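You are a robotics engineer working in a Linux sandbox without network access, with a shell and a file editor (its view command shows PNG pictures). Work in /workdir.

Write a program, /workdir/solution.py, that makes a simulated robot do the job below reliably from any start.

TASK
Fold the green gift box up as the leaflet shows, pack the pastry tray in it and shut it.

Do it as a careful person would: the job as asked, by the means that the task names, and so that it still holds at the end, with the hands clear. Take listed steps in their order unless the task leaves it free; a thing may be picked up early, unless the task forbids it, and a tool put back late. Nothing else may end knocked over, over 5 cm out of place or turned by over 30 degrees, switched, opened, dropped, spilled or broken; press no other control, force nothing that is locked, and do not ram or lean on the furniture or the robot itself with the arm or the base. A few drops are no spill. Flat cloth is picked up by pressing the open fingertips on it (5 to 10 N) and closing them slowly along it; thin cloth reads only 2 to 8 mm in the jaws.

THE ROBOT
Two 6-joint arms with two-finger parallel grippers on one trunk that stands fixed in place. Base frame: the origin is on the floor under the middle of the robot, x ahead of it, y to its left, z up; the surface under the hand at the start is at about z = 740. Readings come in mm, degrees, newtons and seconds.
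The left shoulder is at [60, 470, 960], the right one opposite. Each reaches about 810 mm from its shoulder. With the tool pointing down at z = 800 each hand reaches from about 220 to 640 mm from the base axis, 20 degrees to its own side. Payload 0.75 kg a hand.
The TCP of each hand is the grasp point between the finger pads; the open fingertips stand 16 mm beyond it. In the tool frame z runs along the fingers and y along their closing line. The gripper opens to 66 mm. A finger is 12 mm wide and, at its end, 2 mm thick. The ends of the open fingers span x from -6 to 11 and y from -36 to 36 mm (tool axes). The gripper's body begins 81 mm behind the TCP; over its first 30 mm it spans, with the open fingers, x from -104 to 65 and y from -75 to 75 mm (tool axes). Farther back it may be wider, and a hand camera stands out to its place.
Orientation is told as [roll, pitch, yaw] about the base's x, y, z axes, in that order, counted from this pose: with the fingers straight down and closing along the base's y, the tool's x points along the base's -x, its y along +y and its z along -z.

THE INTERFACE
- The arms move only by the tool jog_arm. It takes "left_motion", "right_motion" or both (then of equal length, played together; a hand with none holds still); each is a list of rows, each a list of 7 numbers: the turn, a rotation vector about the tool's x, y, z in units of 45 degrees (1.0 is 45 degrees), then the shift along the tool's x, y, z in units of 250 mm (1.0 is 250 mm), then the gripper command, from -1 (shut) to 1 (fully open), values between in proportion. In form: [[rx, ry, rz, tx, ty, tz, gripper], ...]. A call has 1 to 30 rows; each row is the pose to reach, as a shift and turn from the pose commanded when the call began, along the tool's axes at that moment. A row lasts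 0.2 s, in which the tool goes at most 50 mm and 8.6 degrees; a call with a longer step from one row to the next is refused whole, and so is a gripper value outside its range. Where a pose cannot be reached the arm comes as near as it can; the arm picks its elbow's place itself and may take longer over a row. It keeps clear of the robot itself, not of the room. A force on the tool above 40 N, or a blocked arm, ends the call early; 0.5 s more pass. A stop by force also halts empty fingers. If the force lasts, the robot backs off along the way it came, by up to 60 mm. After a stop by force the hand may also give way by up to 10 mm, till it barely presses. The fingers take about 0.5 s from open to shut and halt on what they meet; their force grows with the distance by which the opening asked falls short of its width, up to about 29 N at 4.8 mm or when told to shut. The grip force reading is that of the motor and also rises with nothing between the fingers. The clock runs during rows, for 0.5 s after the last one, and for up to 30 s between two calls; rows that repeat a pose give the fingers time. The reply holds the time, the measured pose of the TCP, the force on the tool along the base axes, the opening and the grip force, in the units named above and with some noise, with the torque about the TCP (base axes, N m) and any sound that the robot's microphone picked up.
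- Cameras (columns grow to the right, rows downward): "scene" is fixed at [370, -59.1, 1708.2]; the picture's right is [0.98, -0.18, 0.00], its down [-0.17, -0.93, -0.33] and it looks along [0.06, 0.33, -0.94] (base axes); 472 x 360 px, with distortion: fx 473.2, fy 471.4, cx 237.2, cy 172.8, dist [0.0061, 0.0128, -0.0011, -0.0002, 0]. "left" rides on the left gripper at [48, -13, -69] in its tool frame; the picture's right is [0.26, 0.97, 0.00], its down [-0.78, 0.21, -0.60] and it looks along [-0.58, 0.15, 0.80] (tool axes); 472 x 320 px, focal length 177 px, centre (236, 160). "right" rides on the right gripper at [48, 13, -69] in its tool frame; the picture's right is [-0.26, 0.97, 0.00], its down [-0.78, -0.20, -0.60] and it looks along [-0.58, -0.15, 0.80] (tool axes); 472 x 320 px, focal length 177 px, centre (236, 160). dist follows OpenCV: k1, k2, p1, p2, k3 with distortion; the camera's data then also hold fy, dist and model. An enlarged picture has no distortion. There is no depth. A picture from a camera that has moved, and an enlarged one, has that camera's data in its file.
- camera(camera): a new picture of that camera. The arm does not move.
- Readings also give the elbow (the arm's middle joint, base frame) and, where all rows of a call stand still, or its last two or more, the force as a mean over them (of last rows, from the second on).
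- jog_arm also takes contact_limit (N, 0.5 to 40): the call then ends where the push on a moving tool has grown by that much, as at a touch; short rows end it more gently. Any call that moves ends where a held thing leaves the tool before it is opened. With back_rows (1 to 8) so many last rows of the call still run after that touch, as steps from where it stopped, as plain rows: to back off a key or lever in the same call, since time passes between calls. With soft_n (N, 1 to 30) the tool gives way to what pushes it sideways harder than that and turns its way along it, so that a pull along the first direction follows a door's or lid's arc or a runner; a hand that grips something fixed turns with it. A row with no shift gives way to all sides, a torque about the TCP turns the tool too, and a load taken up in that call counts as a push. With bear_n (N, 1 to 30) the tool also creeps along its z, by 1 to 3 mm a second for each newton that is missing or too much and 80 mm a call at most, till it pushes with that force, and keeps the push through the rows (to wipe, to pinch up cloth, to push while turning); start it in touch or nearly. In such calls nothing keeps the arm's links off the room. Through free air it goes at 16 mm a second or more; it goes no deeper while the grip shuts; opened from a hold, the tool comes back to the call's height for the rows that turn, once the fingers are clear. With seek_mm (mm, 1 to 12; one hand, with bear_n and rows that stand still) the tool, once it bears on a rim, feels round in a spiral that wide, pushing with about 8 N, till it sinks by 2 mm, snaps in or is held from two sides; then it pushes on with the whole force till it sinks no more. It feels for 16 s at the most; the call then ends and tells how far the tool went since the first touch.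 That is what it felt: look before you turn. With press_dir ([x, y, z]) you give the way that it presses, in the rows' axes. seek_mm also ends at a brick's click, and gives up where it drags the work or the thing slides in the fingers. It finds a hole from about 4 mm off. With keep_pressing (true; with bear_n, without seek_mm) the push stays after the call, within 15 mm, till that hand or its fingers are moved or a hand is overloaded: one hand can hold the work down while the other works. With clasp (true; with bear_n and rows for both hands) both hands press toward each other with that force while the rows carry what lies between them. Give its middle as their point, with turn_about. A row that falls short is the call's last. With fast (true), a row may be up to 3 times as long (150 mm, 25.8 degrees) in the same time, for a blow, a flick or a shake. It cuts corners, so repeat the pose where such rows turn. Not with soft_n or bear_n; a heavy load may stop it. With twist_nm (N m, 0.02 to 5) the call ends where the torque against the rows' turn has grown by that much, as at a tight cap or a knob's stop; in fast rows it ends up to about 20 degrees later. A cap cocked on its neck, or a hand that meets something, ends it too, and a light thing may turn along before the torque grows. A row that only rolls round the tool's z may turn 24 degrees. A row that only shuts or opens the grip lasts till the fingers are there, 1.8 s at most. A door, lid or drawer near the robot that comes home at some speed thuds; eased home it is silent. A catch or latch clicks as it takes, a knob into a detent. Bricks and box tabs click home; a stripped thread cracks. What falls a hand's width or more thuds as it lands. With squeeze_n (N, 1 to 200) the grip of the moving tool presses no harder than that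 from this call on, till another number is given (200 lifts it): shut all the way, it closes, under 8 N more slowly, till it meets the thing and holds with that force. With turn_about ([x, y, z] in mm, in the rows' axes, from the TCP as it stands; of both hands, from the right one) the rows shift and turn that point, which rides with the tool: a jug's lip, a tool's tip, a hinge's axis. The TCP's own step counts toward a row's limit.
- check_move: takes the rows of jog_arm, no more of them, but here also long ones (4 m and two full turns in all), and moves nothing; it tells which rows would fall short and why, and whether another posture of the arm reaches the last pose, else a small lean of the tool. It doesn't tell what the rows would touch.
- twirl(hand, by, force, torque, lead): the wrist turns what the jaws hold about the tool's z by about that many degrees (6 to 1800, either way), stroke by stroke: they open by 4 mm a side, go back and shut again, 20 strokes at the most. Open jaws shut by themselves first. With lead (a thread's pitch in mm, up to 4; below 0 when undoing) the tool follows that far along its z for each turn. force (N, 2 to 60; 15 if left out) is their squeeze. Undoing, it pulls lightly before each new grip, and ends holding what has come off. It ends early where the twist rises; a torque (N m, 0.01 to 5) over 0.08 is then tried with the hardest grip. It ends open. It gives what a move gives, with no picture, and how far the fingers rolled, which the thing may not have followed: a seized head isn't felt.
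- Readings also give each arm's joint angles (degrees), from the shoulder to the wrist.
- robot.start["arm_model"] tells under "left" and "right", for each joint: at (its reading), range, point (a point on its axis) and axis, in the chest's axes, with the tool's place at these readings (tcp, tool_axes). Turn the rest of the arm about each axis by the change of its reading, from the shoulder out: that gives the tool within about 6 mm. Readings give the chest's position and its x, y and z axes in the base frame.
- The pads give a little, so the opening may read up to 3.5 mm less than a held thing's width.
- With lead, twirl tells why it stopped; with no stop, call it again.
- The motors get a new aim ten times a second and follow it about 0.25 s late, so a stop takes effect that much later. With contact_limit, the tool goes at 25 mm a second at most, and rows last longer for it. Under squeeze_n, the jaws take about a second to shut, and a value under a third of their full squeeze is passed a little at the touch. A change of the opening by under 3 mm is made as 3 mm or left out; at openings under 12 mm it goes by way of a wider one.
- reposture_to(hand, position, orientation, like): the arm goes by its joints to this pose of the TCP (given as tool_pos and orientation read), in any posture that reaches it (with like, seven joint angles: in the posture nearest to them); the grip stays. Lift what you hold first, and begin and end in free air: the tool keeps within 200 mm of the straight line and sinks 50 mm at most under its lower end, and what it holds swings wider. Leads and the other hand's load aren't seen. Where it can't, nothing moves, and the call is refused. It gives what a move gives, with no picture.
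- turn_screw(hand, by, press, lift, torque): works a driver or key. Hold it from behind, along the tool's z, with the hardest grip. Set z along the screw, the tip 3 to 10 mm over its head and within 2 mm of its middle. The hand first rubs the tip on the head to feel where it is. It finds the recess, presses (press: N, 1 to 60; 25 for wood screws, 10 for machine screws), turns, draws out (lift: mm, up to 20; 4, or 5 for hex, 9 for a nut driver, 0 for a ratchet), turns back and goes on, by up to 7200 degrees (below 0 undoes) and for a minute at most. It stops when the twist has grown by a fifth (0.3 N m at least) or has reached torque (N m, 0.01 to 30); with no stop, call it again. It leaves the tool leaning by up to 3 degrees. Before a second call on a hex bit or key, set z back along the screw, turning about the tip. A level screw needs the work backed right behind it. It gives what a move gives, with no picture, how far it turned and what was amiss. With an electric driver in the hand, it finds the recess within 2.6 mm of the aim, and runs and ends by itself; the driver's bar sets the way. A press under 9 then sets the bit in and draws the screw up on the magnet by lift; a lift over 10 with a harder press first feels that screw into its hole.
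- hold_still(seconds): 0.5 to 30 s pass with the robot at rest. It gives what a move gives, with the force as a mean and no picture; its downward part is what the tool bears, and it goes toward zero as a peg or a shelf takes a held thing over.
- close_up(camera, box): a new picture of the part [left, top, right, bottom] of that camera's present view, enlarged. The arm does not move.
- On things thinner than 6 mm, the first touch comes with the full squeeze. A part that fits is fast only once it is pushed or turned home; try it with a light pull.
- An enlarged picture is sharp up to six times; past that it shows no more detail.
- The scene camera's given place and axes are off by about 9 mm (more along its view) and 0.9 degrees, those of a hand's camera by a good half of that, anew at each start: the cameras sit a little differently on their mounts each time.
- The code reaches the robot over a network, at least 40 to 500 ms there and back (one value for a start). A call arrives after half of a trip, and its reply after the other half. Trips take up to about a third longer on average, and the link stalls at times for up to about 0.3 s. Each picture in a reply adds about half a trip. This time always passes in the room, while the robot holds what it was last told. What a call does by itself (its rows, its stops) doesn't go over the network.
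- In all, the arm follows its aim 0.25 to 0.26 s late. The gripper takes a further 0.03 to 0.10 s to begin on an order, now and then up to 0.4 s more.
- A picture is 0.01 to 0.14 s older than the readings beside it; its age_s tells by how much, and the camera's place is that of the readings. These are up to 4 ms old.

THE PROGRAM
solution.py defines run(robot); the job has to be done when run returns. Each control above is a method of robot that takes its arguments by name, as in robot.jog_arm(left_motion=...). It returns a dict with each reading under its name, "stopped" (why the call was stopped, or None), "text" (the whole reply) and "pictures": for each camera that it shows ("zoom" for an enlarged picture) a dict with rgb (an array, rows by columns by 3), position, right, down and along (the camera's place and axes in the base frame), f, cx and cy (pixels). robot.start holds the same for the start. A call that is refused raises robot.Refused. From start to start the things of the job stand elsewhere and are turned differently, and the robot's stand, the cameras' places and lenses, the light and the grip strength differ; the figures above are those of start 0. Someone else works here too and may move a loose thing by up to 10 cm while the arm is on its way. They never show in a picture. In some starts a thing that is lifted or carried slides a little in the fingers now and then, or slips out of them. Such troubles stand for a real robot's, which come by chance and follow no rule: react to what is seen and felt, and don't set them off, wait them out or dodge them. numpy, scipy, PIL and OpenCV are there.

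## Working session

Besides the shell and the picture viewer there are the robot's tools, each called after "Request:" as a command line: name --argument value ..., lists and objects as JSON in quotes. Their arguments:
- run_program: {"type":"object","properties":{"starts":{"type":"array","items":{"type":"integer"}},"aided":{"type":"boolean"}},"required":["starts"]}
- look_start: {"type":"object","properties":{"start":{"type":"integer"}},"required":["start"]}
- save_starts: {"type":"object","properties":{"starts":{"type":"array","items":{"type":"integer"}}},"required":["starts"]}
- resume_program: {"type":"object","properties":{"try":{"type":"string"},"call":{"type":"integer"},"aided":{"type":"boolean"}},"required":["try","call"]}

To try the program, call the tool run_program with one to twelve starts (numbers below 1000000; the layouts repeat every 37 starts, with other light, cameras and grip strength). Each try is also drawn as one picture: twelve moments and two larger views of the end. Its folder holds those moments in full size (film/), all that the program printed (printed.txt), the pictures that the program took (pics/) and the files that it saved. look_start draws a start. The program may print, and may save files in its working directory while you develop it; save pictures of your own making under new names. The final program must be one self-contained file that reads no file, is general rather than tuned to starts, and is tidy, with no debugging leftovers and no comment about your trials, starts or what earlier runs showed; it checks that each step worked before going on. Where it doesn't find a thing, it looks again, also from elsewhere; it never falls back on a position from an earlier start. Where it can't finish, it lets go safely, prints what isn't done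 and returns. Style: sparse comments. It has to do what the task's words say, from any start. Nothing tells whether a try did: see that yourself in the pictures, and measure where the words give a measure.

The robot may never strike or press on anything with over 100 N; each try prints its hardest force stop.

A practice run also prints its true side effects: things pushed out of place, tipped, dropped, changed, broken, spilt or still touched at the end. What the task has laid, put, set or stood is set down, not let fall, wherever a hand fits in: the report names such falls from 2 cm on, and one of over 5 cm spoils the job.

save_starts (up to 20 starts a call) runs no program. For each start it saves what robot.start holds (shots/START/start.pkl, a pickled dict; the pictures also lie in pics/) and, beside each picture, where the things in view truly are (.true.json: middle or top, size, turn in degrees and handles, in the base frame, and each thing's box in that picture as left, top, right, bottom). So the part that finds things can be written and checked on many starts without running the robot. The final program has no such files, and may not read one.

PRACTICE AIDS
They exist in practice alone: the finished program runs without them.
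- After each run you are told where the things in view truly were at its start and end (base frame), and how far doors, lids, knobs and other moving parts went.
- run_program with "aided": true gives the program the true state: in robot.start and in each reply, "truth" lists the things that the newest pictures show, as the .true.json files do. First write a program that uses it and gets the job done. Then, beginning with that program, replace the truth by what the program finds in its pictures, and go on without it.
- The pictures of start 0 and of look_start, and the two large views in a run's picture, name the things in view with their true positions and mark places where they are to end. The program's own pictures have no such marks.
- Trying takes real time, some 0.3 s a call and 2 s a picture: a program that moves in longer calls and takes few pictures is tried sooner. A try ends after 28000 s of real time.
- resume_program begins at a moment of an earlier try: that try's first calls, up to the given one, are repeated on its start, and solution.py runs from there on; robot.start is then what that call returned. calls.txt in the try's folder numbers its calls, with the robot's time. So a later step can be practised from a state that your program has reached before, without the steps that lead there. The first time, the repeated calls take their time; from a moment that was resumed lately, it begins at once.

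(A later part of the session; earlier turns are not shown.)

Request:
run_program --starts '[3018,3022,3023,3024,3026,3028,3030,2077,2086,2001]' --aided true

```text
start 3018: the program ran to its end; ended at 626 s after 336 calls; force stops 0; side effects: none; picture: runs/066_start3018/film.png
truly, at the start (base frame, mm): green gift box middle [355.0, 25.0, 741.0], turned -46.0 degrees; pastry tray middle [369.0, -268.0, 754.0], turned -15.0 degrees; green gift box inside top [358.0, 28.0, 743.0], turned -46.0 degrees; green gift box right front ear middle [374.0, -106.0, 741.0], turned to -0.0 degrees (shut 90.0, open 0.0); green gift box right inner wall middle [478.0, -102.0, 741.0], turned to -0.0 degrees (shut 90.0, open 0.0); green gift box right wall top middle [457.0, -80.0, 741.0], turned to -0.0 degrees (shut 90.0, open 0.0); green gift box right outer wall middle [436.0, -58.0, 741.0], turned to -0.0 degrees (shut 90.0, open 0.0); green gift box front wall middle [298.0, -30.0, 741.0], turned to 0.0 degrees (shut 90.0, open 0.0); green gift box left outer wall middle [274.0, 108.0, 741.0], turned to -0.0 degrees (shut 90.0, open 0.0); green gift box left back ear middle [335.0, 156.0, 741.0], turned to 0.0 degrees (shut 90.0, open 0.0); green gift box back wall middle [411.0, 80.0, 741.0], turned to -0.0 degrees (shut 90.0, open 0.0); green gift box left wall top middle [252.0, 130.0, 741.0], turned to -0.0 degrees (shut 90.0, open 0.0); green gift box left front ear middle [224.0, 48.0, 741.0], turned to -0.0 degrees (shut 90.0, open 0.0); green gift box left inner wall middle [231.0, 152.0, 741.0], turned to -0.0 degrees (shut 90.0, open 0.0); green gift box left lid wing middle [400.0, 204.0, 741.0], turned to 0.0 degrees (shut 90.0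, open 0.0); green gift box lid middle [467.0, 134.0, 741.0], turned to -0.0 degrees (shut 90.0, open 0.0)
truly, at the end (base frame, mm): green gift box middle [383.0, 0.0, 741.0], turned 88.0 degrees; green gift box right wall top middle [387.0, 85.0, 796.0], turned to 92.3 degrees (shut 90.0, open 0.0); green gift box right outer wall middle [387.0, 88.0, 769.0], turned to 89.5 degrees (shut 90.0, open 0.0); green gift box right inner wall middle [386.0, 81.0, 770.0], turned to 87.0 degrees (shut 90.0, open 0.0); green gift box right lid wing middle [385.0, 76.0, 774.0], turned to 92.5 degrees (shut 90.0, open 0.0)
truly, parts that move: green gift box right front ear turns from 90 (shut) to 0 (open) degrees: -0 at the start, -56 to 150.1 on the way, 89.4 at the end; green gift box right inner wall turns from 90 (shut) to 0 (open) degrees: -0 at the start, -0.1 to 111.1 on the way, 87 at the end; green gift box right wall top turns from 90 (shut) to 0 (open) degrees: -0 at the start, -0.2 to 99.1 on the way, 92.3 at the end; green gift box right outer wall turns from 90 (shut) to 0 (open) degrees: -0 at the start, -0 to 90.4 on the way, 89.5 at the end; green gift box front wall turns from 90 (shut) to 0 (open) degrees: 0 at the start, 0 to 154.1 on the way, 89.2 at the end; green gift box left outer wall turns from 90 (shut) to 0 (open) degrees: -0 at the start, -0.1 to 90.4 on the way, 89.5 at the end; green gift box left back ear turns from 90 (shut) to 0 (open) degrees: 0 at the start, -73.2 to 150.4 on the way, 89.4 at the end; green gift box back wall turns from 90 (shut) to 0 (open) degrees: -0 at the start, -0.1 to 161 on the way, 91.2 at the end

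start 3022: the program ran to its end; ended at 636 s after 368 calls; force stops 1, the hardest at 40 N; side effects: none; picture: runs/066_start3022/film.png
truly, at the start (base frame, mm): green gift box middle [338.0, 94.0, 741.0], turned -77.0 degrees; pastry tray middle [386.0, -208.0, 754.0], turned 76.0 degrees; green gift box inside top [342.0, 95.0, 743.0], turned -77.0 degrees; green gift box left outer wall middle [312.0, 207.0, 741.0], turned to -0.0 degrees (shut 90.0, open 0.0); green gift box left wall top middle [306.0, 237.0, 741.0], turned to -0.0 degrees (shut 90.0, open 0.0); green gift box left front ear middle [239.0, 182.0, 741.0], turned to -0.0 degrees (shut 90.0, open 0.0); green gift box left back ear middle [390.0, 216.0, 741.0], turned to 0.0 degrees (shut 90.0, open 0.0); green gift box right front ear middle [286.0, -28.0, 741.0], turned to -0.0 degrees (shut 90.0, open 0.0); green gift box front wall middle [261.0, 77.0, 741.0], turned to 0.0 degrees (shut 90.0, open 0.0); green gift box back wall middle [415.0, 111.0, 741.0], turned to -0.0 degrees (shut 90.0, open 0.0); green gift box left inner wall middle [299.0, 267.0, 741.0], turned to -0.0 degrees (shut 90.0, open 0.0); green gift box right inner wall middle [376.0, -79.0, 741.0], turned to -0.0 degrees (shut 90.0, open 0.0); green gift box right wall top middle [370.0, -49.0, 741.0], turned to -0.0 degrees (shut 90.0, open 0.0); green gift box right outer wall middle [363.0, -19.0, 741.0], turned to -0.0 degrees (shut 90.0, open 0.0); green gift box left lid wing middle [470.0, 223.0, 741.0], turned to 0.0 degrees (shut 90.0, open 0.0); green gift box lid middle [490.0, 128.0, 741.0], turned to -0.0 degrees (shut 90.0, open 0.0)
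truly, at the end (base frame, mm): green gift box middle [399.0, 1.0, 741.0], turned 90.0 degrees; green gift box right wall top middle [400.0, 87.0, 796.0], turned to 94.3 degrees (shut 90.0, open 0.0); green gift box left wall top middle [399.0, -84.0, 796.0], turned to 93.3 degrees (shut 90.0, open 0.0); green gift box right outer wall middle [400.0, 90.0, 769.0], turned to 89.5 degrees (shut 90.0, open 0.0); green gift box left outer wall middle [399.0, -87.0, 769.0], turned to 89.5 degrees (shut 90.0, open 0.0); green gift box right inner wall middle [400.0, 83.0, 769.0], turned to 85.0 degrees (shut 90.0, open 0.0); green gift box left back ear middle [370.0, -83.0, 767.0], turned to 89.4 degrees (shut 90.0, open 0.0); green gift box right lid wing middle [399.0, 78.0, 774.0], turned to 91.6 degrees (shut 90.0, open 0.0); green gift box left inner wall middle [399.0, -80.0, 769.0], turned to 86.0 degrees (shut 90.0, open 0.0); green gift box left lid wing middle [398.0, -75.0, 774.0], turned to 92.9 degrees (shut 90.0, open 0.0); leaflet middle [697.0, 207.0, 873.0], turned -76.0 degrees
truly, parts that move: green gift box left outer wall turns from 90 (shut) to 0 (open) degrees: -0 at the start, -0.1 to 90.4 on the way, 89.5 at the end; green gift box left wall top turns from 90 (shut) to 0 (open) degrees: -0 at the start, -0.1 to 94.7 on the way, 93.3 at the end; green gift box left front ear turns from 90 (shut) to 0 (open) degrees: -0 at the start, -61.8 to 158.4 on the way, 89.4 at the end; green gift box left back ear turns from 90 (shut) to 0 (open) degrees: 0 at the start, -74.9 to 90 on the way, 89.4 at the end; green gift box right front ear turns from 90 (shut) to 0 (open) degrees: -0 at the start, -61.8 to 152.1 on the way, 89.4 at the end; green gift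 box front wall turns from 90 (shut) to 0 (open) degrees: 0 at the start, 0 to 155.9 on the way, 89.2 at the end; green gift box back wall turns from 90 (shut) to 0 (open) degrees: -0 at the start, -0 to 161.5 on the way, 91.2 at the end; green gift box left inner wall turns from 90 (shut) to 0 (open) degrees: -0 at the start, -0.2 to 105 on the way, 86 at the end
Trying again: stopped in row 9 (right hand): the force on the tool passed its limit at 40 N (the readings are from after the stop); the commanded pose is now the measured one

start 3023: the program ran to its end; ended at 660 s after 348 calls; force stops 0; side effects: none; picture: runs/066_start3023/film.png
truly, at the start (base frame, mm): green gift box middle [340.0, 36.0, 741.0], turned -63.0 degrees; pastry tray middle [312.0, -214.0, 754.0], turned -165.0 degrees; green gift box inside top [343.0, 38.0, 743.0], turned -63.0 degrees; green gift box back wall middle [410.0, 72.0, 741.0], turned to -0.0 degrees (shut 90.0, open 0.0); green gift box left outer wall middle [288.0, 140.0, 741.0], turned to -0.0 degrees (shut 90.0, open 0.0); green gift box left back ear middle [361.0, 167.0, 741.0], turned to 0.0 degrees (shut 90.0, open 0.0); green gift box left wall top middle [274.0, 168.0, 741.0], turned to -0.0 degrees (shut 90.0, open 0.0); green gift box front wall middle [269.0, 1.0, 741.0], turned to 0.0 degrees (shut 90.0, open 0.0); green gift box left front ear middle [222.0, 97.0, 741.0], turned to -0.0 degrees (shut 90.0, open 0.0); green gift box left inner wall middle [261.0, 194.0, 741.0], turned to -0.0 degrees (shut 90.0, open 0.0); green gift box lid middle [480.0, 106.0, 741.0], turned to -0.0 degrees (shut 90.0, open 0.0); green gift box left lid wing middle [437.0, 193.0, 741.0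], turned to 0.0 degrees (shut 90.0, open 0.0); green gift box right inner wall middle [419.0, -122.0, 741.0], turned to -0.0 degrees (shut 90.0, open 0.0); green gift box right back ear middle [457.0, -25.0, 741.0], turned to 0.0 degrees (shut 90.0, open 0.0); green gift box right outer wall middle [392.0, -68.0, 741.0], turned to -0.0 degrees (shut 90.0, open 0.0); green gift box right wall top middle [405.0, -95.0, 741.0], turned to -0.0 degrees (shut 90.0, open 0.0)
truly, at the end (base frame, mm): green gift box middle [390.0, -6.0, 741.0], turned 89.0 degrees; green gift box left wall top middle [389.0, -91.0, 796.0], turned to 93.8 degrees (shut 90.0, open 0.0); green gift box right wall top middle [391.0, 80.0, 796.0], turned to 94.6 degrees (shut 90.0, open 0.0); green gift box left outer wall middle [389.0, -94.0, 769.0], turned to 89.5 degrees (shut 90.0, open 0.0); green gift box left back ear middle [360.0, -90.0, 767.0], turned to 89.4 degrees (shut 90.0, open 0.0); green gift box left inner wall middle [389.0, -87.0, 769.0], turned to 85.5 degrees (shut 90.0, open 0.0); green gift box left lid wing middle [388.0, -82.0, 774.0], turned to 92.0 degrees (shut 90.0, open 0.0); green gift box right outer wall middle [391.0, 83.0, 769.0], turned to 89.5 degrees (shut 90.0, open 0.0); green gift box right inner wall middle [391.0, 76.0, 769.0], turned to 84.6 degrees (shut 90.0, open 0.0); green gift box right lid wing middle [390.0, 71.0, 774.0], turned to 91.1 degrees (shut 90.0, open 0.0)
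truly, parts that move: green gift box back wall turns from 90 (shut) to 0 (open) degrees: -0 at the start, -0 to 160.1 on the way, 91.1 at the end; green gift box left outer wall turns from 90 (shut) to 0 (open) degrees: -0 at the start, -0.1 to 90.4 on the way, 89.5 at the end; green gift box left back ear turns from 90 (shut) to 0 (open) degrees: 0 at the start, -70.4 to 154 on the way, 89.4 at the end; green gift box left wall top turns from 90 (shut) to 0 (open) degrees: -0 at the start, -0.2 to 98 on the way, 93.8 at the end; green gift box front wall turns from 90 (shut) to 0 (open) degrees: 0 at the start, 0 to 152.6 on the way, 89.3 at the end; green gift box left front ear turns from 90 (shut) to 0 (open) degrees: -0 at the start, -50.5 to 155.4 on the way, 89.4 at the end; green gift box left inner wall turns from 90 (shut) to 0 (open) degrees: -0 at the start, -0.1 to 110.1 on the way, 85.5 at the end; green gift box lid turns from 90 (shut) to 0 (open) degrees: -0 at the start, -92.6 to 91.5 on the way, 91.5 at the end

start 3024: the program ran to its end; ended at 586 s after 348 calls; force stops 0; side effects: none; picture: runs/066_start3024/film.png
truly, at the start (base frame, mm): green gift box middle [401.0, 152.0, 741.0], turned -85.0 degrees; pastry tray middle [465.0, -148.0, 754.0], turned -170.0 degrees; green gift box inside top [405.0, 152.0, 743.0], turned -85.0 degrees; green gift box left back ear middle [470.0, 265.0, 741.0], turned to 0.0 degrees (shut 90.0, open 0.0); green gift box left wall top middle [389.0, 298.0, 741.0], turned to -0.0 degrees (shut 90.0, open 0.0); green gift box left inner wall middle [387.0, 328.0, 741.0], turned to -0.0 degrees (shut 90.0, open 0.0); green gift box left outer wall middle [392.0, 267.0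, 741.0], turned to -0.0 degrees (shut 90.0, open 0.0); green gift box left lid wing middle [550.0, 261.0, 741.0], turned to 0.0 degrees (shut 90.0, open 0.0); green gift box left front ear middle [315.0, 252.0, 741.0], turned to -0.0 degrees (shut 90.0, open 0.0); green gift box back wall middle [480.0, 158.0, 741.0], turned to -0.0 degrees (shut 90.0, open 0.0); green gift box lid middle [557.0, 165.0, 741.0], turned to -0.0 degrees (shut 90.0, open 0.0); green gift box right inner wall middle [416.0, -24.0, 741.0], turned to -0.0 degrees (shut 90.0, open 0.0); green gift box right wall top middle [414.0, 5.0, 741.0], turned to -0.0 degrees (shut 90.0, open 0.0); green gift box right front ear middle [333.0, 38.0, 741.0], turned to -0.0 degrees (shut 90.0, open 0.0); green gift box right outer wall middle [411.0, 36.0, 741.0], turned to -0.0 degrees (shut 90.0, open 0.0); green gift box front wall middle [323.0, 145.0, 741.0], turned to 0.0 degrees (shut 90.0, open 0.0)
truly, at the end (base frame, mm): green gift box middle [396.0, 6.0, 741.0], turned 89.0 degrees; green gift box right wall top middle [399.0, 92.0, 796.0], turned to 94.4 degrees (shut 90.0, open 0.0); green gift box left wall top middle [394.0, -79.0, 796.0], turned to 93.6 degrees (shut 90.0, open 0.0); green gift box right outer wall middle [399.0, 95.0, 769.0], turned to 89.5 degrees (shut 90.0, open 0.0); green gift box left outer wall middle [394.0, -82.0, 769.0], turned to 89.5 degrees (shut 90.0, open 0.0); green gift box right inner wall middle [398.0, 88.0, 769.0], turned to 84.8 degrees (shut 90.0, open 0.0); green gift box right lid wing middle [397.0, 83.0, 774.0], turned to 92.3 degrees (shut 90.0, open 0.0); green gift box left inner wall middle [394.0, -75.0, 769.0], turned to 85.7 degrees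 (shut 90.0, open 0.0); green gift box left lid wing middle [394.0, -70.0, 774.0], turned to 92.2 degrees (shut 90.0, open 0.0)
truly, parts that move: green gift box left back ear turns from 90 (shut) to 0 (open) degrees: 0 at the start, -67.3 to 90 on the way, 89.4 at the end; green gift box left wall top turns from 90 (shut) to 0 (open) degrees: -0 at the start, -0.1 to 94.9 on the way, 93.6 at the end; green gift box left inner wall turns from 90 (shut) to 0 (open) degrees: -0 at the start, -0.1 to 102.9 on the way, 85.7 at the end; green gift box left outer wall turns from 90 (shut) to 0 (open) degrees: -0 at the start, -0.1 to 90.4 on the way, 89.5 at the end; green gift box left lid wing turns from 90 (shut) to 0 (open) degrees: 0 at the start, 0 to 157.3 on the way, 92.2 at the end; green gift box left front ear turns from 90 (shut) to 0 (open) degrees: -0 at the start, -50.9 to 154.5 on the way, 89.4 at the end; green gift box back wall turns from 90 (shut) to 0 (open) degrees: -0 at the start, -0.1 to 159.3 on the way, 91.1 at the end; green gift box lid turns from 90 (shut) to 0 (open) degrees: -0 at the start, -92.2 to 91.5 on the way, 91.5 at the end

start 3026: the program ran to its end; ended at 891 s after 460 calls; force stops 0; side effects: none; picture: runs/066_start3026/film.png
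truly, at the start (base frame, mm): green gift box middle [393.0, 230.0, 741.0], turned -90.0 degrees; pastry tray middle [456.0, -162.0, 754.0], turned -38.0 degrees; green gift box inside top [397.0, 230.0, 743.0], turned -90.0 degrees; green gift box left front ear middle [315.0, 337.0, 741.0], turned to -0.0 degrees (shut 90.0, open 0.0); green gift box left outer wall middle [393.0, 346.0, 741.0], turned to -0.0 degrees (shut 90.0, open 0.0); green gift box front wall middle [314.0, 230.0, 741.0], turned to 0.0 degrees (shut 90.0, open 0.0); green gift box left wall top middle [393.0, 377.0, 741.0], turned to -0.0 degrees (shut 90.0, open 0.0); green gift box left inner wall middle [393.0, 407.0, 741.0], turned to -0.0 degrees (shut 90.0, open 0.0); green gift box left back ear middle [471.0, 337.0, 741.0], turned to 0.0 degrees (shut 90.0, open 0.0); green gift box back wall middle [472.0, 230.0, 741.0], turned to -0.0 degrees (shut 90.0, open 0.0); green gift box right front ear middle [315.0, 123.0, 741.0], turned to -0.0 degrees (shut 90.0, open 0.0); green gift box right outer wall middle [393.0, 114.0, 741.0], turned to -0.0 degrees (shut 90.0, open 0.0); green gift box left lid wing middle [550.0, 326.0, 741.0], turned to 0.0 degrees (shut 90.0, open 0.0); green gift box lid middle [549.0, 230.0, 741.0], turned to -0.0 degrees (shut 90.0, open 0.0); green gift box right back ear middle [470.0, 122.0, 741.0], turned to 0.0 degrees (shut 90.0, open 0.0); green gift box right wall top middle [393.0, 83.0, 741.0], turned to -0.0 degrees (shut 90.0, open 0.0)
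truly, at the end (base frame, mm): green gift box middle [396.0, -7.0, 741.0], turned 89.0 degrees; green gift box left wall top middle [394.0, -92.0, 796.0], turned to 91.6 degrees (shut 90.0, open 0.0); green gift box right wall top middle [397.0, 79.0, 796.0], turned to 94.4 degrees (shut 90.0, open 0.0); green gift box left outer wall middle [394.0, -95.0, 769.0], turned to 89.5 degrees (shut 90.0, open 0.0); green gift box right outer wall middle [397.0, 82.0, 769.0], turned to 89.5 degrees (shut 90.0, open 0.0); green gift box left inner wall middle [394.0, -88.0, 770.0], turned to 87.7 degrees (shut 90.0, open 0.0); green gift box left lid wing middle [394.0, -82.0, 774.0], turned to 95.0 degrees (shut 90.0, open 0.0); green gift box right inner wall middle [397.0, 75.0, 769.0], turned to 84.9 degrees (shut 90.0, open 0.0); green gift box right lid wing middle [396.0, 70.0, 774.0], turned to 92.1 degrees (shut 90.0, open 0.0)
truly, parts that move: green gift box left front ear turns from 90 (shut) to 0 (open) degrees: -0 at the start, -54.1 to 154.7 on the way, 89.4 at the end; green gift box left outer wall turns from 90 (shut) to 0 (open) degrees: -0 at the start, -0.1 to 90.5 on the way, 89.5 at the end; green gift box front wall turns from 90 (shut) to 0 (open) degrees: 0 at the start, 0 to 153.6 on the way, 89.2 at the end; green gift box left wall top turns from 90 (shut) to 0 (open) degrees: -0 at the start, -0.3 to 93.9 on the way, 91.6 at the end; green gift box left inner wall turns from 90 (shut) to 0 (open) degrees: -0 at the start, -0.3 to 119.2 on the way, 87.7 at the end; green gift box left back ear turns from 90 (shut) to 0 (open) degrees: 0 at the start, -72.1 to 90.1 on the way, 89.4 at the end; green gift box back wall turns from 90 (shut) to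 0 (open) degrees: -0 at the start, -0 to 160.7 on the way, 91.2 at the end; green gift box right front ear turns from 90 (shut) to 0 (open) degrees: -0 at the start, -54.1 to 152.8 on the way, 89.4 at the end
Trying again: the left outer panel stands at only 50 degrees
Trying again: the left outer panel stands at only 50 degrees
Trying again: the left outer panel stands at only 50 degrees

start 3028: the program ran to its end; ended at 968 s after 462 calls; force stops 0; side effects: none; picture: runs/066_start3028/film.png
truly, at the start (base frame, mm): green gift box middle [282.0, 145.0, 741.0], turned -107.0 degrees; pastry tray middle [340.0, -120.0, 754.0], turned -104.0 degrees; green gift box inside top [286.0, 144.0, 743.0], turned -107.0 degrees; green gift box right back ear middle [326.0, 20.0, 741.0], turned to 0.0 degrees (shut 90.0, open 0.0); green gift box right lid wing middle [405.0, 7.0, 741.0], turned to 0.0 degrees (shut 90.0, open 0.0); green gift box right inner wall middle [231.0, -25.0, 741.0], turned to -0.0 degrees (shut 90.0, open 0.0); green gift box right wall top middle [240.0, 4.0, 741.0], turned to -0.0 degrees (shut 90.0, open 0.0); green gift box right outer wall middle [249.0, 34.0, 741.0], turned to -0.0 degrees (shut 90.0, open 0.0); green gift box left back ear middle [387.0, 226.0, 741.0], turned to 0.0 degrees (shut 90.0, open 0.0); green gift box left outer wall middle [315.0, 256.0, 741.0], turned to -0.0 degrees (shut 90.0, open 0.0); green gift box left wall top middle [324.0, 286.0, 741.0], turned to -0.0 degrees (shut 90.0, open 0.0); green gift box left inner wall middle [332.0, 314.0, 741.0], turned to -0.0 degrees (shut 90.0, open 0.0); green gift box lid middle [432.0, 100.0, 741.0], turned to -0.0 degrees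 (shut 90.0, open 0.0); green gift box back wall middle [358.0, 122.0, 741.0], turned to -0.0 degrees (shut 90.0, open 0.0); green gift box left lid wing middle [460.0, 193.0, 741.0], turned to 0.0 degrees (shut 90.0, open 0.0); green gift box left front ear middle [238.0, 270.0, 741.0], turned to -0.0 degrees (shut 90.0, open 0.0)
truly, at the end (base frame, mm): green gift box middle [386.0, 2.0, 741.0], turned 89.0 degrees; green gift box right wall top middle [387.0, 87.0, 796.0], turned to 94.2 degrees (shut 90.0, open 0.0); green gift box left wall top middle [384.0, -83.0, 796.0], turned to 91.9 degrees (shut 90.0, open 0.0); green gift box right outer wall middle [388.0, 91.0, 769.0], turned to 89.5 degrees (shut 90.0, open 0.0); green gift box left outer wall middle [384.0, -86.0, 769.0], turned to 89.5 degrees (shut 90.0, open 0.0); green gift box right inner wall middle [387.0, 84.0, 769.0], turned to 85.0 degrees (shut 90.0, open 0.0); green gift box right lid wing middle [386.0, 78.0, 774.0], turned to 93.2 degrees (shut 90.0, open 0.0); green gift box left inner wall middle [384.0, -79.0, 770.0], turned to 87.3 degrees (shut 90.0, open 0.0); green gift box left lid wing middle [384.0, -74.0, 774.0], turned to 93.3 degrees (shut 90.0, open 0.0)
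truly, parts that move: green gift box right back ear turns from 90 (shut) to 0 (open) degrees: 0 at the start, -75.4 to 90 on the way, 89.4 at the end; green gift box right lid wing turns from 90 (shut) to 0 (open) degrees: 0 at the start, 0 to 158.1 on the way, 93.2 at the end; green gift box right inner wall turns from 90 (shut) to 0 (open) degrees: -0 at the start, -0.1 to 108.5 on the way, 85 at the end; green gift box right wall top turns from 90 (shut) to 0 (open) degrees: -0 at the start, -0.2 to 99.2 on the way, 94.2 at the end; green gift box right outer wall turns from 90 (shut) to 0 (open) degrees: -0 at the start, -0 to 90.4 on the way, 89.5 at the end; green gift box left back ear turns from 90 (shut) to 0 (open) degrees: 0 at the start, -75.4 to 90 on the way, 89.4 at the end; green gift box left outer wall turns from 90 (shut) to 0 (open) degrees: -0 at the start, -0 to 90.4 on the way, 89.5 at the end; green gift box left wall top turns from 90 (shut) to 0 (open) degrees: -0 at the start, -0 to 98.9 on the way, 91.9 at the end
Trying again: the left wall did not click home
Trying again: the right wall did not click home
Trying again: the tuck does not go inside the front wall

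start 3030: the program ran to its end; ended at 610 s after 348 calls; force stops 0; side effects: none; picture: runs/066_start3030/film.png
truly, at the start (base frame, mm): green gift box middle [326.0, 189.0, 741.0], turned -84.0 degrees; pastry tray middle [393.0, -46.0, 754.0], turned -175.0 degrees; green gift box inside top [330.0, 190.0, 743.0], turned -84.0 degrees; green gift box right inner wall middle [346.0, 14.0, 741.0], turned to -0.0 degrees (shut 90.0, open 0.0); green gift box right wall top middle [343.0, 43.0, 741.0], turned to -0.0 degrees (shut 90.0, open 0.0); green gift box left back ear middle [391.0, 305.0, 741.0], turned to 0.0 degrees (shut 90.0, open 0.0); green gift box right front ear middle [261.0, 74.0, 741.0], turned to -0.0 degrees (shut 90.0, open 0.0); green gift box left inner wall middle [306.0, 365.0, 741.0], turned to -0.0 degrees (shut 90.0, open 0.0); green gift box left lid wing middle [471.0, 303.0, 741.0], turned to 0.0 degrees (shut 90.0, open 0.0); green gift box right outer wall middle [339.0, 74.0, 741.0], turned to -0.0 degrees (shut 90.0, open 0.0); green gift box left wall top middle [310.0, 335.0, 741.0], turned to -0.0 degrees (shut 90.0, open 0.0); green gift box left outer wall middle [313.0, 305.0, 741.0], turned to -0.0 degrees (shut 90.0, open 0.0); green gift box right back ear middle [415.0, 91.0, 741.0], turned to 0.0 degrees (shut 90.0, open 0.0); green gift box back wall middle [405.0, 198.0, 741.0], turned to -0.0 degrees (shut 90.0, open 0.0); green gift box front wall middle [248.0, 180.0, 741.0], turned to 0.0 degrees (shut 90.0, open 0.0); green gift box lid middle [482.0, 207.0, 741.0], turned to -0.0 degrees (shut 90.0, open 0.0)
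truly, at the end (base frame, mm): green gift box right wall top middle [400.0, 86.0, 796.0], turned to 94.3 degrees (shut 90.0, open 0.0); green gift box left wall top middle [395.0, -85.0, 796.0], turned to 92.9 degrees (shut 90.0, open 0.0); green gift box right outer wall middle [400.0, 89.0, 769.0], turned to 89.5 degrees (shut 90.0, open 0.0); green gift box left outer wall middle [395.0, -88.0, 769.0], turned to 89.5 degrees (shut 90.0, open 0.0); green gift box right inner wall middle [400.0, 82.0, 769.0], turned to 84.9 degrees (shut 90.0, open 0.0); green gift box right lid wing middle [399.0, 77.0, 774.0], turned to 91.4 degrees (shut 90.0, open 0.0); green gift box left inner wall middle [395.0, -81.0, 769.0], turned to 86.3 degrees (shut 90.0, open 0.0); green gift box left lid wing middle [394.0, -76.0, 774.0], turned to 92.5 degrees (shut 90.0, open 0.0)
truly, parts that move: green gift box right inner wall turns from 90 (shut) to 0 (open) degrees: -0 at the start, -0.1 to 109.3 on the way, 84.9 at the end; green gift box right wall top turns from 90 (shut) to 0 (open) degrees: -0 at the start, -0.2 to 99.2 on the way, 94.3 at the end; green gift box left back ear turns from 90 (shut) to 0 (open) degrees: 0 at the start, -71.7 to 90 on the way, 89.4 at the end; green gift box right front ear turns from 90 (shut) to 0 (open) degrees: -0 at the start, -54.9 to 153.8 on the way, 89.4 at the end; green gift box left inner wall turns from 90 (shut) to 0 (open) degrees: -0 at the start, -0 to 107.9 on the way, 86.3 at the end; green gift box left lid wing turns from 90 (shut) to 0 (open) degrees: 0 at the start, 0 to 157.6 on the way, 92.5 at the end; green gift box right outer wall turns from 90 (shut) to 0 (open) degrees: -0 at the start, -0.1 to 90.4 on the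 way, 89.5 at the end; green gift box left wall top turns from 90 (shut) to 0 (open) degrees: -0 at the start, -0 to 95.1 on the way, 92.9 at the end

start 2077: the program ran to its end; ended at 599 s after 339 calls; force stops 0; side effects: none; picture: runs/066_start2077/film.png
truly, at the start (base frame, mm): green gift box middle [323.0, 24.0, 741.0], turned -82.0 degrees; pastry tray middle [472.0, -222.0, 754.0], turned -6.0 degrees; green gift box inside top [327.0, 25.0, 743.0], turned -82.0 degrees; green gift box left outer wall middle [306.0, 139.0, 741.0], turned to -0.0 degrees (shut 90.0, open 0.0); green gift box left back ear middle [384.0, 142.0, 741.0], turned to 0.0 degrees (shut 90.0, open 0.0); green gift box left wall top middle [302.0, 170.0, 741.0], turned to -0.0 degrees (shut 90.0, open 0.0); green gift box back wall middle [401.0, 36.0, 741.0], turned to -0.0 degrees (shut 90.0, open 0.0); green gift box left inner wall middle [297.0, 199.0, 741.0], turned to -0.0 degrees (shut 90.0, open 0.0); green gift box left front ear middle [230.0, 119.0, 741.0], turned to -0.0 degrees (shut 90.0, open 0.0); green gift box front wall middle [245.0, 13.0, 741.0], turned to 0.0 degrees (shut 90.0, open 0.0); green gift box left lid wing middle [464.0, 143.0, 741.0], turned to 0.0 degrees (shut 90.0, open 0.0); green gift box lid middle [477.0, 47.0, 741.0], turned to -0.0 degrees (shut 90.0, open 0.0); green gift box right inner wall middle [348.0, -151.0, 741.0], turned to -0.0 degrees (shut 90.0, open 0.0); green gift box right wall top middle [344.0, -121.0, 741.0], turned to -0.0 degrees (shut 90.0, open 0.0); green gift box right back ear middle [415.0, -71.0, 741.0], turned to 0.0 degrees (shut 90.0, open 0.0); green gift box right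 outer wall middle [339.0, -90.0, 741.0], turned to -0.0 degrees (shut 90.0, open 0.0)
truly, at the end (base frame, mm): green gift box middle [347.0, 222.0, 742.0], turned 107.0 degrees; pastry tray middle [382.0, 66.0, 754.0], turned 91.0 degrees; green gift box inside top [343.0, 221.0, 743.0], turned 107.0 degrees; green gift box right wall top middle [322.0, 304.0, 796.0], turned to 94.9 degrees (shut 90.0, open 0.0); green gift box right lid wing middle [232.0, 288.0, 829.0], turned to 0.3 degrees (shut 90.0, open 0.0); green gift box right outer wall middle [321.0, 307.0, 769.0], turned to 89.5 degrees (shut 90.0, open 0.0); green gift box right inner wall middle [323.0, 300.0, 769.0], turned to 84.3 degrees (shut 90.0, open 0.0); green gift box lid middle [260.0, 196.0, 828.0], turned to -49.7 degrees (shut 90.0, open 0.0); green gift box front wall middle [397.0, 237.0, 769.0], turned to 89.4 degrees (shut 90.0, open 0.0); green gift box tuck flap middle [207.0, 179.0, 876.0], turned to 2.3 degrees (shut 90.0, open 0.0); green gift box back wall middle [298.0, 207.0, 769.0], turned to 89.3 degrees (shut 90.0, open 0.0); green gift box left wall top middle [372.0, 141.0, 796.0], turned to 94.5 degrees (shut 90.0, open 0.0); green gift box left inner wall middle [371.0, 144.0, 769.0], turned to 84.7 degrees (shut 90.0, open 0.0); green gift box left front ear middle [400.0, 149.0, 768.0], turned to 89.4 degrees (shut 90.0, open 0.0); green gift box left lid wing middle [288.0, 103.0, 829.0], turned to 0.2 degrees (shut 90.0, open 0.0); green gift box left outer wall middle [373.0, 137.0, 769.0], turned to 89.5 degrees (shut 90.0, open 0.0)
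truly, parts that move: green gift box left outer wall turns from 90 (shut) to 0 (open) degrees: -0 at the start, -0.1 to 90.4 on the way, 89.5 at the end; green gift box left back ear turns from 90 (shut) to 0 (open) degrees: 0 at the start, -73.6 to 149.6 on the way, 89.4 at the end; green gift box left wall top turns from 90 (shut) to 0 (open) degrees: -0 at the start, -0 to 94.9 on the way, 94.5 at the end; green gift box back wall turns from 90 (shut) to 0 (open) degrees: -0 at the start, -0 to 161.1 on the way, 89.3 at the end; green gift box left inner wall turns from 90 (shut) to 0 (open) degrees: -0 at the start, -0 to 104.3 on the way, 84.7 at the end; green gift box left front ear turns from 90 (shut) to 0 (open) degrees: -0 at the start, -36.2 to 160.1 on the way, 89.4 at the end; green gift box front wall turns from 90 (shut) to 0 (open) degrees: 0 at the start, 0 to 148.9 on the way, 89.4 at the end; green gift box left lid wing turns from 90 (shut) to 0 (open) degrees: 0 at the start, 0 to 0.2 on the way, 0.2 at the end
Trying again: the box is not as it was expected
Trying again: the box is not as it was expected
Trying again: the box is not as it was expected
Trying again: the box is not as it was expected
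Trying again: the box is not as it was expected
Trying again: the box is not as it was expected
Trying again: the box is not as it was expected

start 2086: the program ran to its end; ended at 579 s after 349 calls; force stops 0; side effects: none; picture: runs/066_start2086/film.png
truly, at the start (base frame, mm): green gift box middle [362.0, -15.0, 741.0], turned -121.0 degrees; pastry tray middle [243.0, -284.0, 754.0], turned -112.0 degrees; green gift box inside top [365.0, -17.0, 743.0], turned -121.0 degrees; green gift box front wall middle [294.0, 26.0, 741.0], turned to 0.0 degrees (shut 90.0, open 0.0); green gift box right front ear middle [240.0, -67.0, 741.0], turned to -0.0 degrees (shut 90.0, open 0.0); green gift box right lid wing middle [446.0, -179.0, 741.0], turned to 0.0 degrees (shut 90.0, open 0.0); green gift box right back ear middle [373.0, -147.0, 741.0], turned to 0.0 degrees (shut 90.0, open 0.0); green gift box right inner wall middle [271.0, -167.0, 741.0], turned to -0.0 degrees (shut 90.0, open 0.0); green gift box left front ear middle [350.0, 117.0, 741.0], turned to -0.0 degrees (shut 90.0, open 0.0); green gift box right outer wall middle [302.0, -114.0, 741.0], turned to -0.0 degrees (shut 90.0, open 0.0); green gift box right wall top middle [286.0, -141.0, 741.0], turned to -0.0 degrees (shut 90.0, open 0.0); green gift box left outer wall middle [421.0, 85.0, 741.0], turned to -0.0 degrees (shut 90.0, open 0.0); green gift box back wall middle [429.0, -56.0, 741.0], turned to -0.0 degrees (shut 90.0, open 0.0); green gift box left wall top middle [437.0, 111.0, 741.0], turned to -0.0 degrees (shut 90.0, open 0.0); green gift box left back ear middle [483.0, 37.0, 741.0], turned to 0.0 degrees (shut 90.0, open 0.0); green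 gift box left inner wall middle [452.0, 137.0, 741.0], turned to -0.0 degrees (shut 90.0, open 0.0)
truly, at the end (base frame, mm): green gift box right wall top middle [405.0, 91.0, 796.0], turned to 94.2 degrees (shut 90.0, open 0.0); green gift box left wall top middle [401.0, -80.0, 796.0], turned to 93.5 degrees (shut 90.0, open 0.0); green gift box right outer wall middle [405.0, 94.0, 769.0], turned to 89.5 degrees (shut 90.0, open 0.0); green gift box left outer wall middle [401.0, -83.0, 769.0], turned to 89.5 degrees (shut 90.0, open 0.0); green gift box right inner wall middle [405.0, 87.0, 769.0], turned to 85.0 degrees (shut 90.0, open 0.0); green gift box right lid wing middle [404.0, 82.0, 774.0], turned to 92.5 degrees (shut 90.0, open 0.0); green gift box left inner wall middle [401.0, -76.0, 769.0], turned to 85.8 degrees (shut 90.0, open 0.0); green gift box left lid wing middle [400.0, -71.0, 774.0], turned to 91.4 degrees (shut 90.0, open 0.0); nougat tin middle [730.0, -450.0, 770.0], turned -115.0 degrees
truly, parts that move: green gift box front wall turns from 90 (shut) to 0 (open) degrees: 0 at the start, 0 to 152.3 on the way, 89.3 at the end; green gift box right front ear turns from 90 (shut) to 0 (open) degrees: -0 at the start, -49.5 to 155.5 on the way, 89.4 at the end; green gift box right lid wing turns from 90 (shut) to 0 (open) degrees: 0 at the start, 0 to 157.7 on the way, 92.5 at the end; green gift box right back ear turns from 90 (shut) to 0 (open) degrees: 0 at the start, -72.8 to 90 on the way, 89.4 at the end; green gift box right inner wall turns from 90 (shut) to 0 (open) degrees: -0 at the start, -0.1 to 109.4 on the way, 85 at the end; green gift box left front ear turns from 90 (shut) to 0 (open) degrees: -0 at the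 start, -49.5 to 159.2 on the way, 89.4 at the end; green gift box right outer wall turns from 90 (shut) to 0 (open) degrees: -0 at the start, -0.1 to 90.4 on the way, 89.5 at the end; green gift box right wall top turns from 90 (shut) to 0 (open) degrees: -0 at the start, -0.2 to 99 on the way, 94.2 at the end

start 2001: the program ran to its end; ended at 640 s after 339 calls; force stops 0; side effects: none; picture: runs/066_start2001/film.png
truly, at the start (base frame, mm): green gift box middle [316.0, 35.0, 741.0], turned -95.0 degrees; pastry tray middle [406.0, -260.0, 754.0], turned -105.0 degrees; green gift box inside top [320.0, 35.0, 743.0], turned -95.0 degrees; green gift box left outer wall middle [326.0, 151.0, 741.0], turned to -0.0 degrees (shut 90.0, open 0.0); green gift box left wall top middle [329.0, 182.0, 741.0], turned to -0.0 degrees (shut 90.0, open 0.0); green gift box right inner wall middle [301.0, -141.0, 741.0], turned to -0.0 degrees (shut 90.0, open 0.0); green gift box right wall top middle [303.0, -111.0, 741.0], turned to -0.0 degrees (shut 90.0, open 0.0); green gift box left inner wall middle [331.0, 212.0, 741.0], turned to -0.0 degrees (shut 90.0, open 0.0); green gift box right back ear middle [384.0, -78.0, 741.0], turned to 0.0 degrees (shut 90.0, open 0.0); green gift box left back ear middle [403.0, 136.0, 741.0], turned to 0.0 degrees (shut 90.0, open 0.0); green gift box left front ear middle [248.0, 149.0, 741.0], turned to -0.0 degrees (shut 90.0, open 0.0); green gift box right outer wall middle [306.0, -80.0, 741.0], turned to -0.0 degrees (shut 90.0, open 0.0); green gift box right lid wing middle [464.0, -75.0, 741.0], turned to 0.0 degrees (shut 90.0, open 0.0); green gift box front wall middle [238.0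, 42.0, 741.0], turned to 0.0 degrees (shut 90.0, open 0.0); green gift box back wall middle [395.0, 29.0, 741.0], turned to -0.0 degrees (shut 90.0, open 0.0); green gift box left lid wing middle [481.0, 118.0, 741.0], turned to 0.0 degrees (shut 90.0, open 0.0)
truly, at the end (base frame, mm): green gift box middle [398.0, 2.0, 741.0], turned 88.0 degrees; green gift box left wall top middle [395.0, -84.0, 796.0], turned to 93.2 degrees (shut 90.0, open 0.0); green gift box left outer wall middle [395.0, -87.0, 769.0], turned to 89.5 degrees (shut 90.0, open 0.0); green gift box left inner wall middle [396.0, -80.0, 769.0], turned to 86.1 degrees (shut 90.0, open 0.0); green gift box left lid wing middle [395.0, -74.0, 774.0], turned to 93.6 degrees (shut 90.0, open 0.0)
truly, parts that move: green gift box left outer wall turns from 90 (shut) to 0 (open) degrees: -0 at the start, -0 to 90.4 on the way, 89.5 at the end; green gift box left wall top turns from 90 (shut) to 0 (open) degrees: -0 at the start, -0.1 to 98.5 on the way, 93.2 at the end; green gift box right inner wall turns from 90 (shut) to 0 (open) degrees: -0 at the start, -0.2 to 100.7 on the way, 84.5 at the end; green gift box right wall top turns from 90 (shut) to 0 (open) degrees: -0 at the start, -0.2 to 99.1 on the way, 94.7 at the end; green gift box left inner wall turns from 90 (shut) to 0 (open) degrees: -0 at the start, -0.1 to 100.8 on the way, 86.1 at the end; green gift box right back ear turns from 90 (shut) to 0 (open) degrees: 0 at the start, -75.4 to 149.9 on the way, 89.4 at the end; green gift box left back ear turns from 90 (shut) to 0 (open) degrees: 0 at the start, -75.4 to 90 on the way, 89.4 at the end; green gift box left front ear turns from 90 (shut) to 0 (open) degrees: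 -0 at the start, -58.6 to 155.1 on the way, 89.4 at the end
```

```bash
cd /workdir; ./sm 10
```

```text
066_start2001: DONE
066_start2077: [10 the box is not as it was expected] [10 the box is not as it was expected] [10 the box is not as it was expected] [10 the box is not as it was expected] [10 the box is not as it was expected] [10 the box is not as it was expected] [10 the box is not as it was expected] GAVE UP
066_start2086: DONE
066_start3018: DONE
066_start3022: [2 stopped in row 9 (right hand): the force on the tool passed ] DONE
066_start3023: DONE
066_start3024: DONE
066_start3026: [7 the left outer panel stands at only 50 degrees] [7 the left outer panel stands at only 50 degrees] [7 the left outer panel stands at only 50 degrees] DONE
066_start3028: [7 the left wall did not click home] [8 the right wall did not click home] [14 the tuck does not go inside the front wall] DONE
066_start3030: DONE
```

```bash
cd /workdir && ./sl 066_start2077 | awk '/^## 9/,0' | head -120; ls runs/066_start2077* 
```

```text
## 9 check the side walls  t=424
423.9 located | box 389,-15,742 y181 t0 tray 489,-330,754 y91 t0 tuck=2 | est 383.9,-13.5 y179.7 F=89 B=89 lid=-48 tuck=5
433.9 look 599 0.96 | box 389,-15,742 y181 t0 tray 489,-330,754 y91 t0 lid=-48 tuck=2 | est 385.2,-13.6 y180.0 F=89 B=89 lid=-48 tuck=3
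## 10 pack the tray  t=434
   tray [ 483. -329.   90.] 0.7694799
   tray [ 485. -309.   90.] 0.58201617
450.3 at tray r[-97.4 314.3  15.5] e[ 0.5 -1.1  0.5] F[1 0 4] w66 | box 389,-15,742 y181 t0 tray 490,-265,754 y91 t0 F=89 B=89 lid=-48 tuck=2
453.0 gripped r[-98.6 313.4  15. ] e[-0.7 -2.1  0. ] F[-4 -2  4] w55 | box 389,-15,742 y181 t0 tray 490,-264,754 y90 t0 F=89 B=89 lid=-48 tuck=2
456.6 look 291 0.79 | box 380,9,742 y181 t0 tray 389,-147,763 y91 t8 F=89 B=89 lid=-48 tuck=2 | est 376.8,3.5 y180.7 F=89 B=89 lid=-49 tuck=3
   tray [ 383.  -218.1   89. ] 0.39139125
456.6 over box 0.0 r[ -3.9 211.1  32.6] e[-0.  -1.1 -3. ] F[-7 -5 -4] w55 | box 380,9,742 y181 t0 tray 389,-147,763 y91 t8 F=89 B=89 lid=-48 tuck=2
463.9 set down r[ 0.6 -0.1 18.8] e[-1.4 -0.1  3.2] F[2 4 3] w55 | box 347,222,742 y197 t0 tray 383,65,756 y91 t1 F=89 lid=-50
474.2 look 9 0.02 | box 347,222,742 y197 t0 tray 382,66,754 y91 t0 lid=-50 tuck=2 | est 376.8,3.2 y180.6 F=89 B=89 lid=19 tuck=3
  ** FAILED the box is not as it was expected
483.7 located | box 347,222,742 y197 t0 tray 382,66,754 y91 t0 F=89 B=89 lid=-50 tuck=2 | est 314.4,211.8 y224.0 F=89 B=89 lid=19 tuck=3
493.2 look 143 0.38 | box 347,222,742 y197 t0 tray 382,66,754 y91 t0 F=89 B=89 lid=-50 tuck=2 | est 318.6,210.3 y224.3 F=89 B=89 lid=92 tuck=4
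  ** FAILED the box is not as it was expected
502.6 located | box 347,222,742 y197 t0 tray 382,66,754 y91 t0 F=89 B=89 lid=-50 tuck=2 | est 322.4,219.4 y214.1 F=89 B=89 lid=92 tuck=4
512.0 look 243 0.41 | box 347,222,742 y197 t0 tray 382,66,754 y91 t0 F=89 B=89 lid=-50 tuck=2 | est 331.2,227.4 y210.9 F=89 B=89 lid=-42 tuck=54
  ** FAILED the box is not as it was expected
521.5 located | box 347,222,742 y197 t0 tray 382,66,754 y91 t0 F=89 B=89 lid=-50 tuck=2 | est 330.1,225.8 y208.4 F=89 B=89 lid=-42 tuck=54
531.0 look 260 0.44 | box 347,222,742 y197 t0 tray 382,66,754 y91 t0 F=89 B=89 lid=-50 tuck=2 | est 331.4,226.7 y209.8 F=89 B=89 lid=-41 tuck=48
  ** FAILED the box is not as it was expected
540.7 located | box 347,222,742 y197 t0 tray 382,66,754 y91 t0 F=89 B=89 lid=-50 tuck=2 | est 330.4,225.6 y207.8 F=89 B=89 lid=-41 tuck=48
550.2 look 243 0.43 | box 347,222,742 y197 t0 tray 382,66,754 y91 t0 F=89 B=89 lid=-50 tuck=2 | est 331.5,226.6 y209.7 F=89 B=89 lid=-40 tuck=46
  ** FAILED the box is not as it was expected
559.9 located | box 347,222,742 y197 t0 tray 382,66,754 y91 t0 F=89 B=89 lid=-50 tuck=2 | est 332.9,223.5 y209.1 F=89 B=89 lid=-40 tuck=46
569.4 look 232 0.42 | box 347,222,742 y197 t0 tray 382,66,754 y91 t0 F=89 B=89 lid=-50 tuck=2 | est 331.1,226.3 y209.6 F=89 B=89 lid=-40 tuck=44
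  ** FAILED the box is not as it was expected
579.6 located | box 347,222,742 y197 t0 tray 382,66,754 y91 t0 F=89 B=89 lid=-50 tuck=2 | est 331.5,226.0 y209.6 F=89 B=89 lid=-40 tuck=44
589.2 look 268 0.46 | box 347,222,742 y197 t0 tray 382,66,754 y91 t0 F=89 B=89 lid=-50 tuck=2 | est 331.8,225.2 y209.5 F=89 B=89 lid=-39 tuck=43
  ** FAILED the box is not as it was expected
GAVE UP
calls.txt
film
film.png
log.pkl
log.txt
pics
printed.txt
solution.py
views.pkl
```

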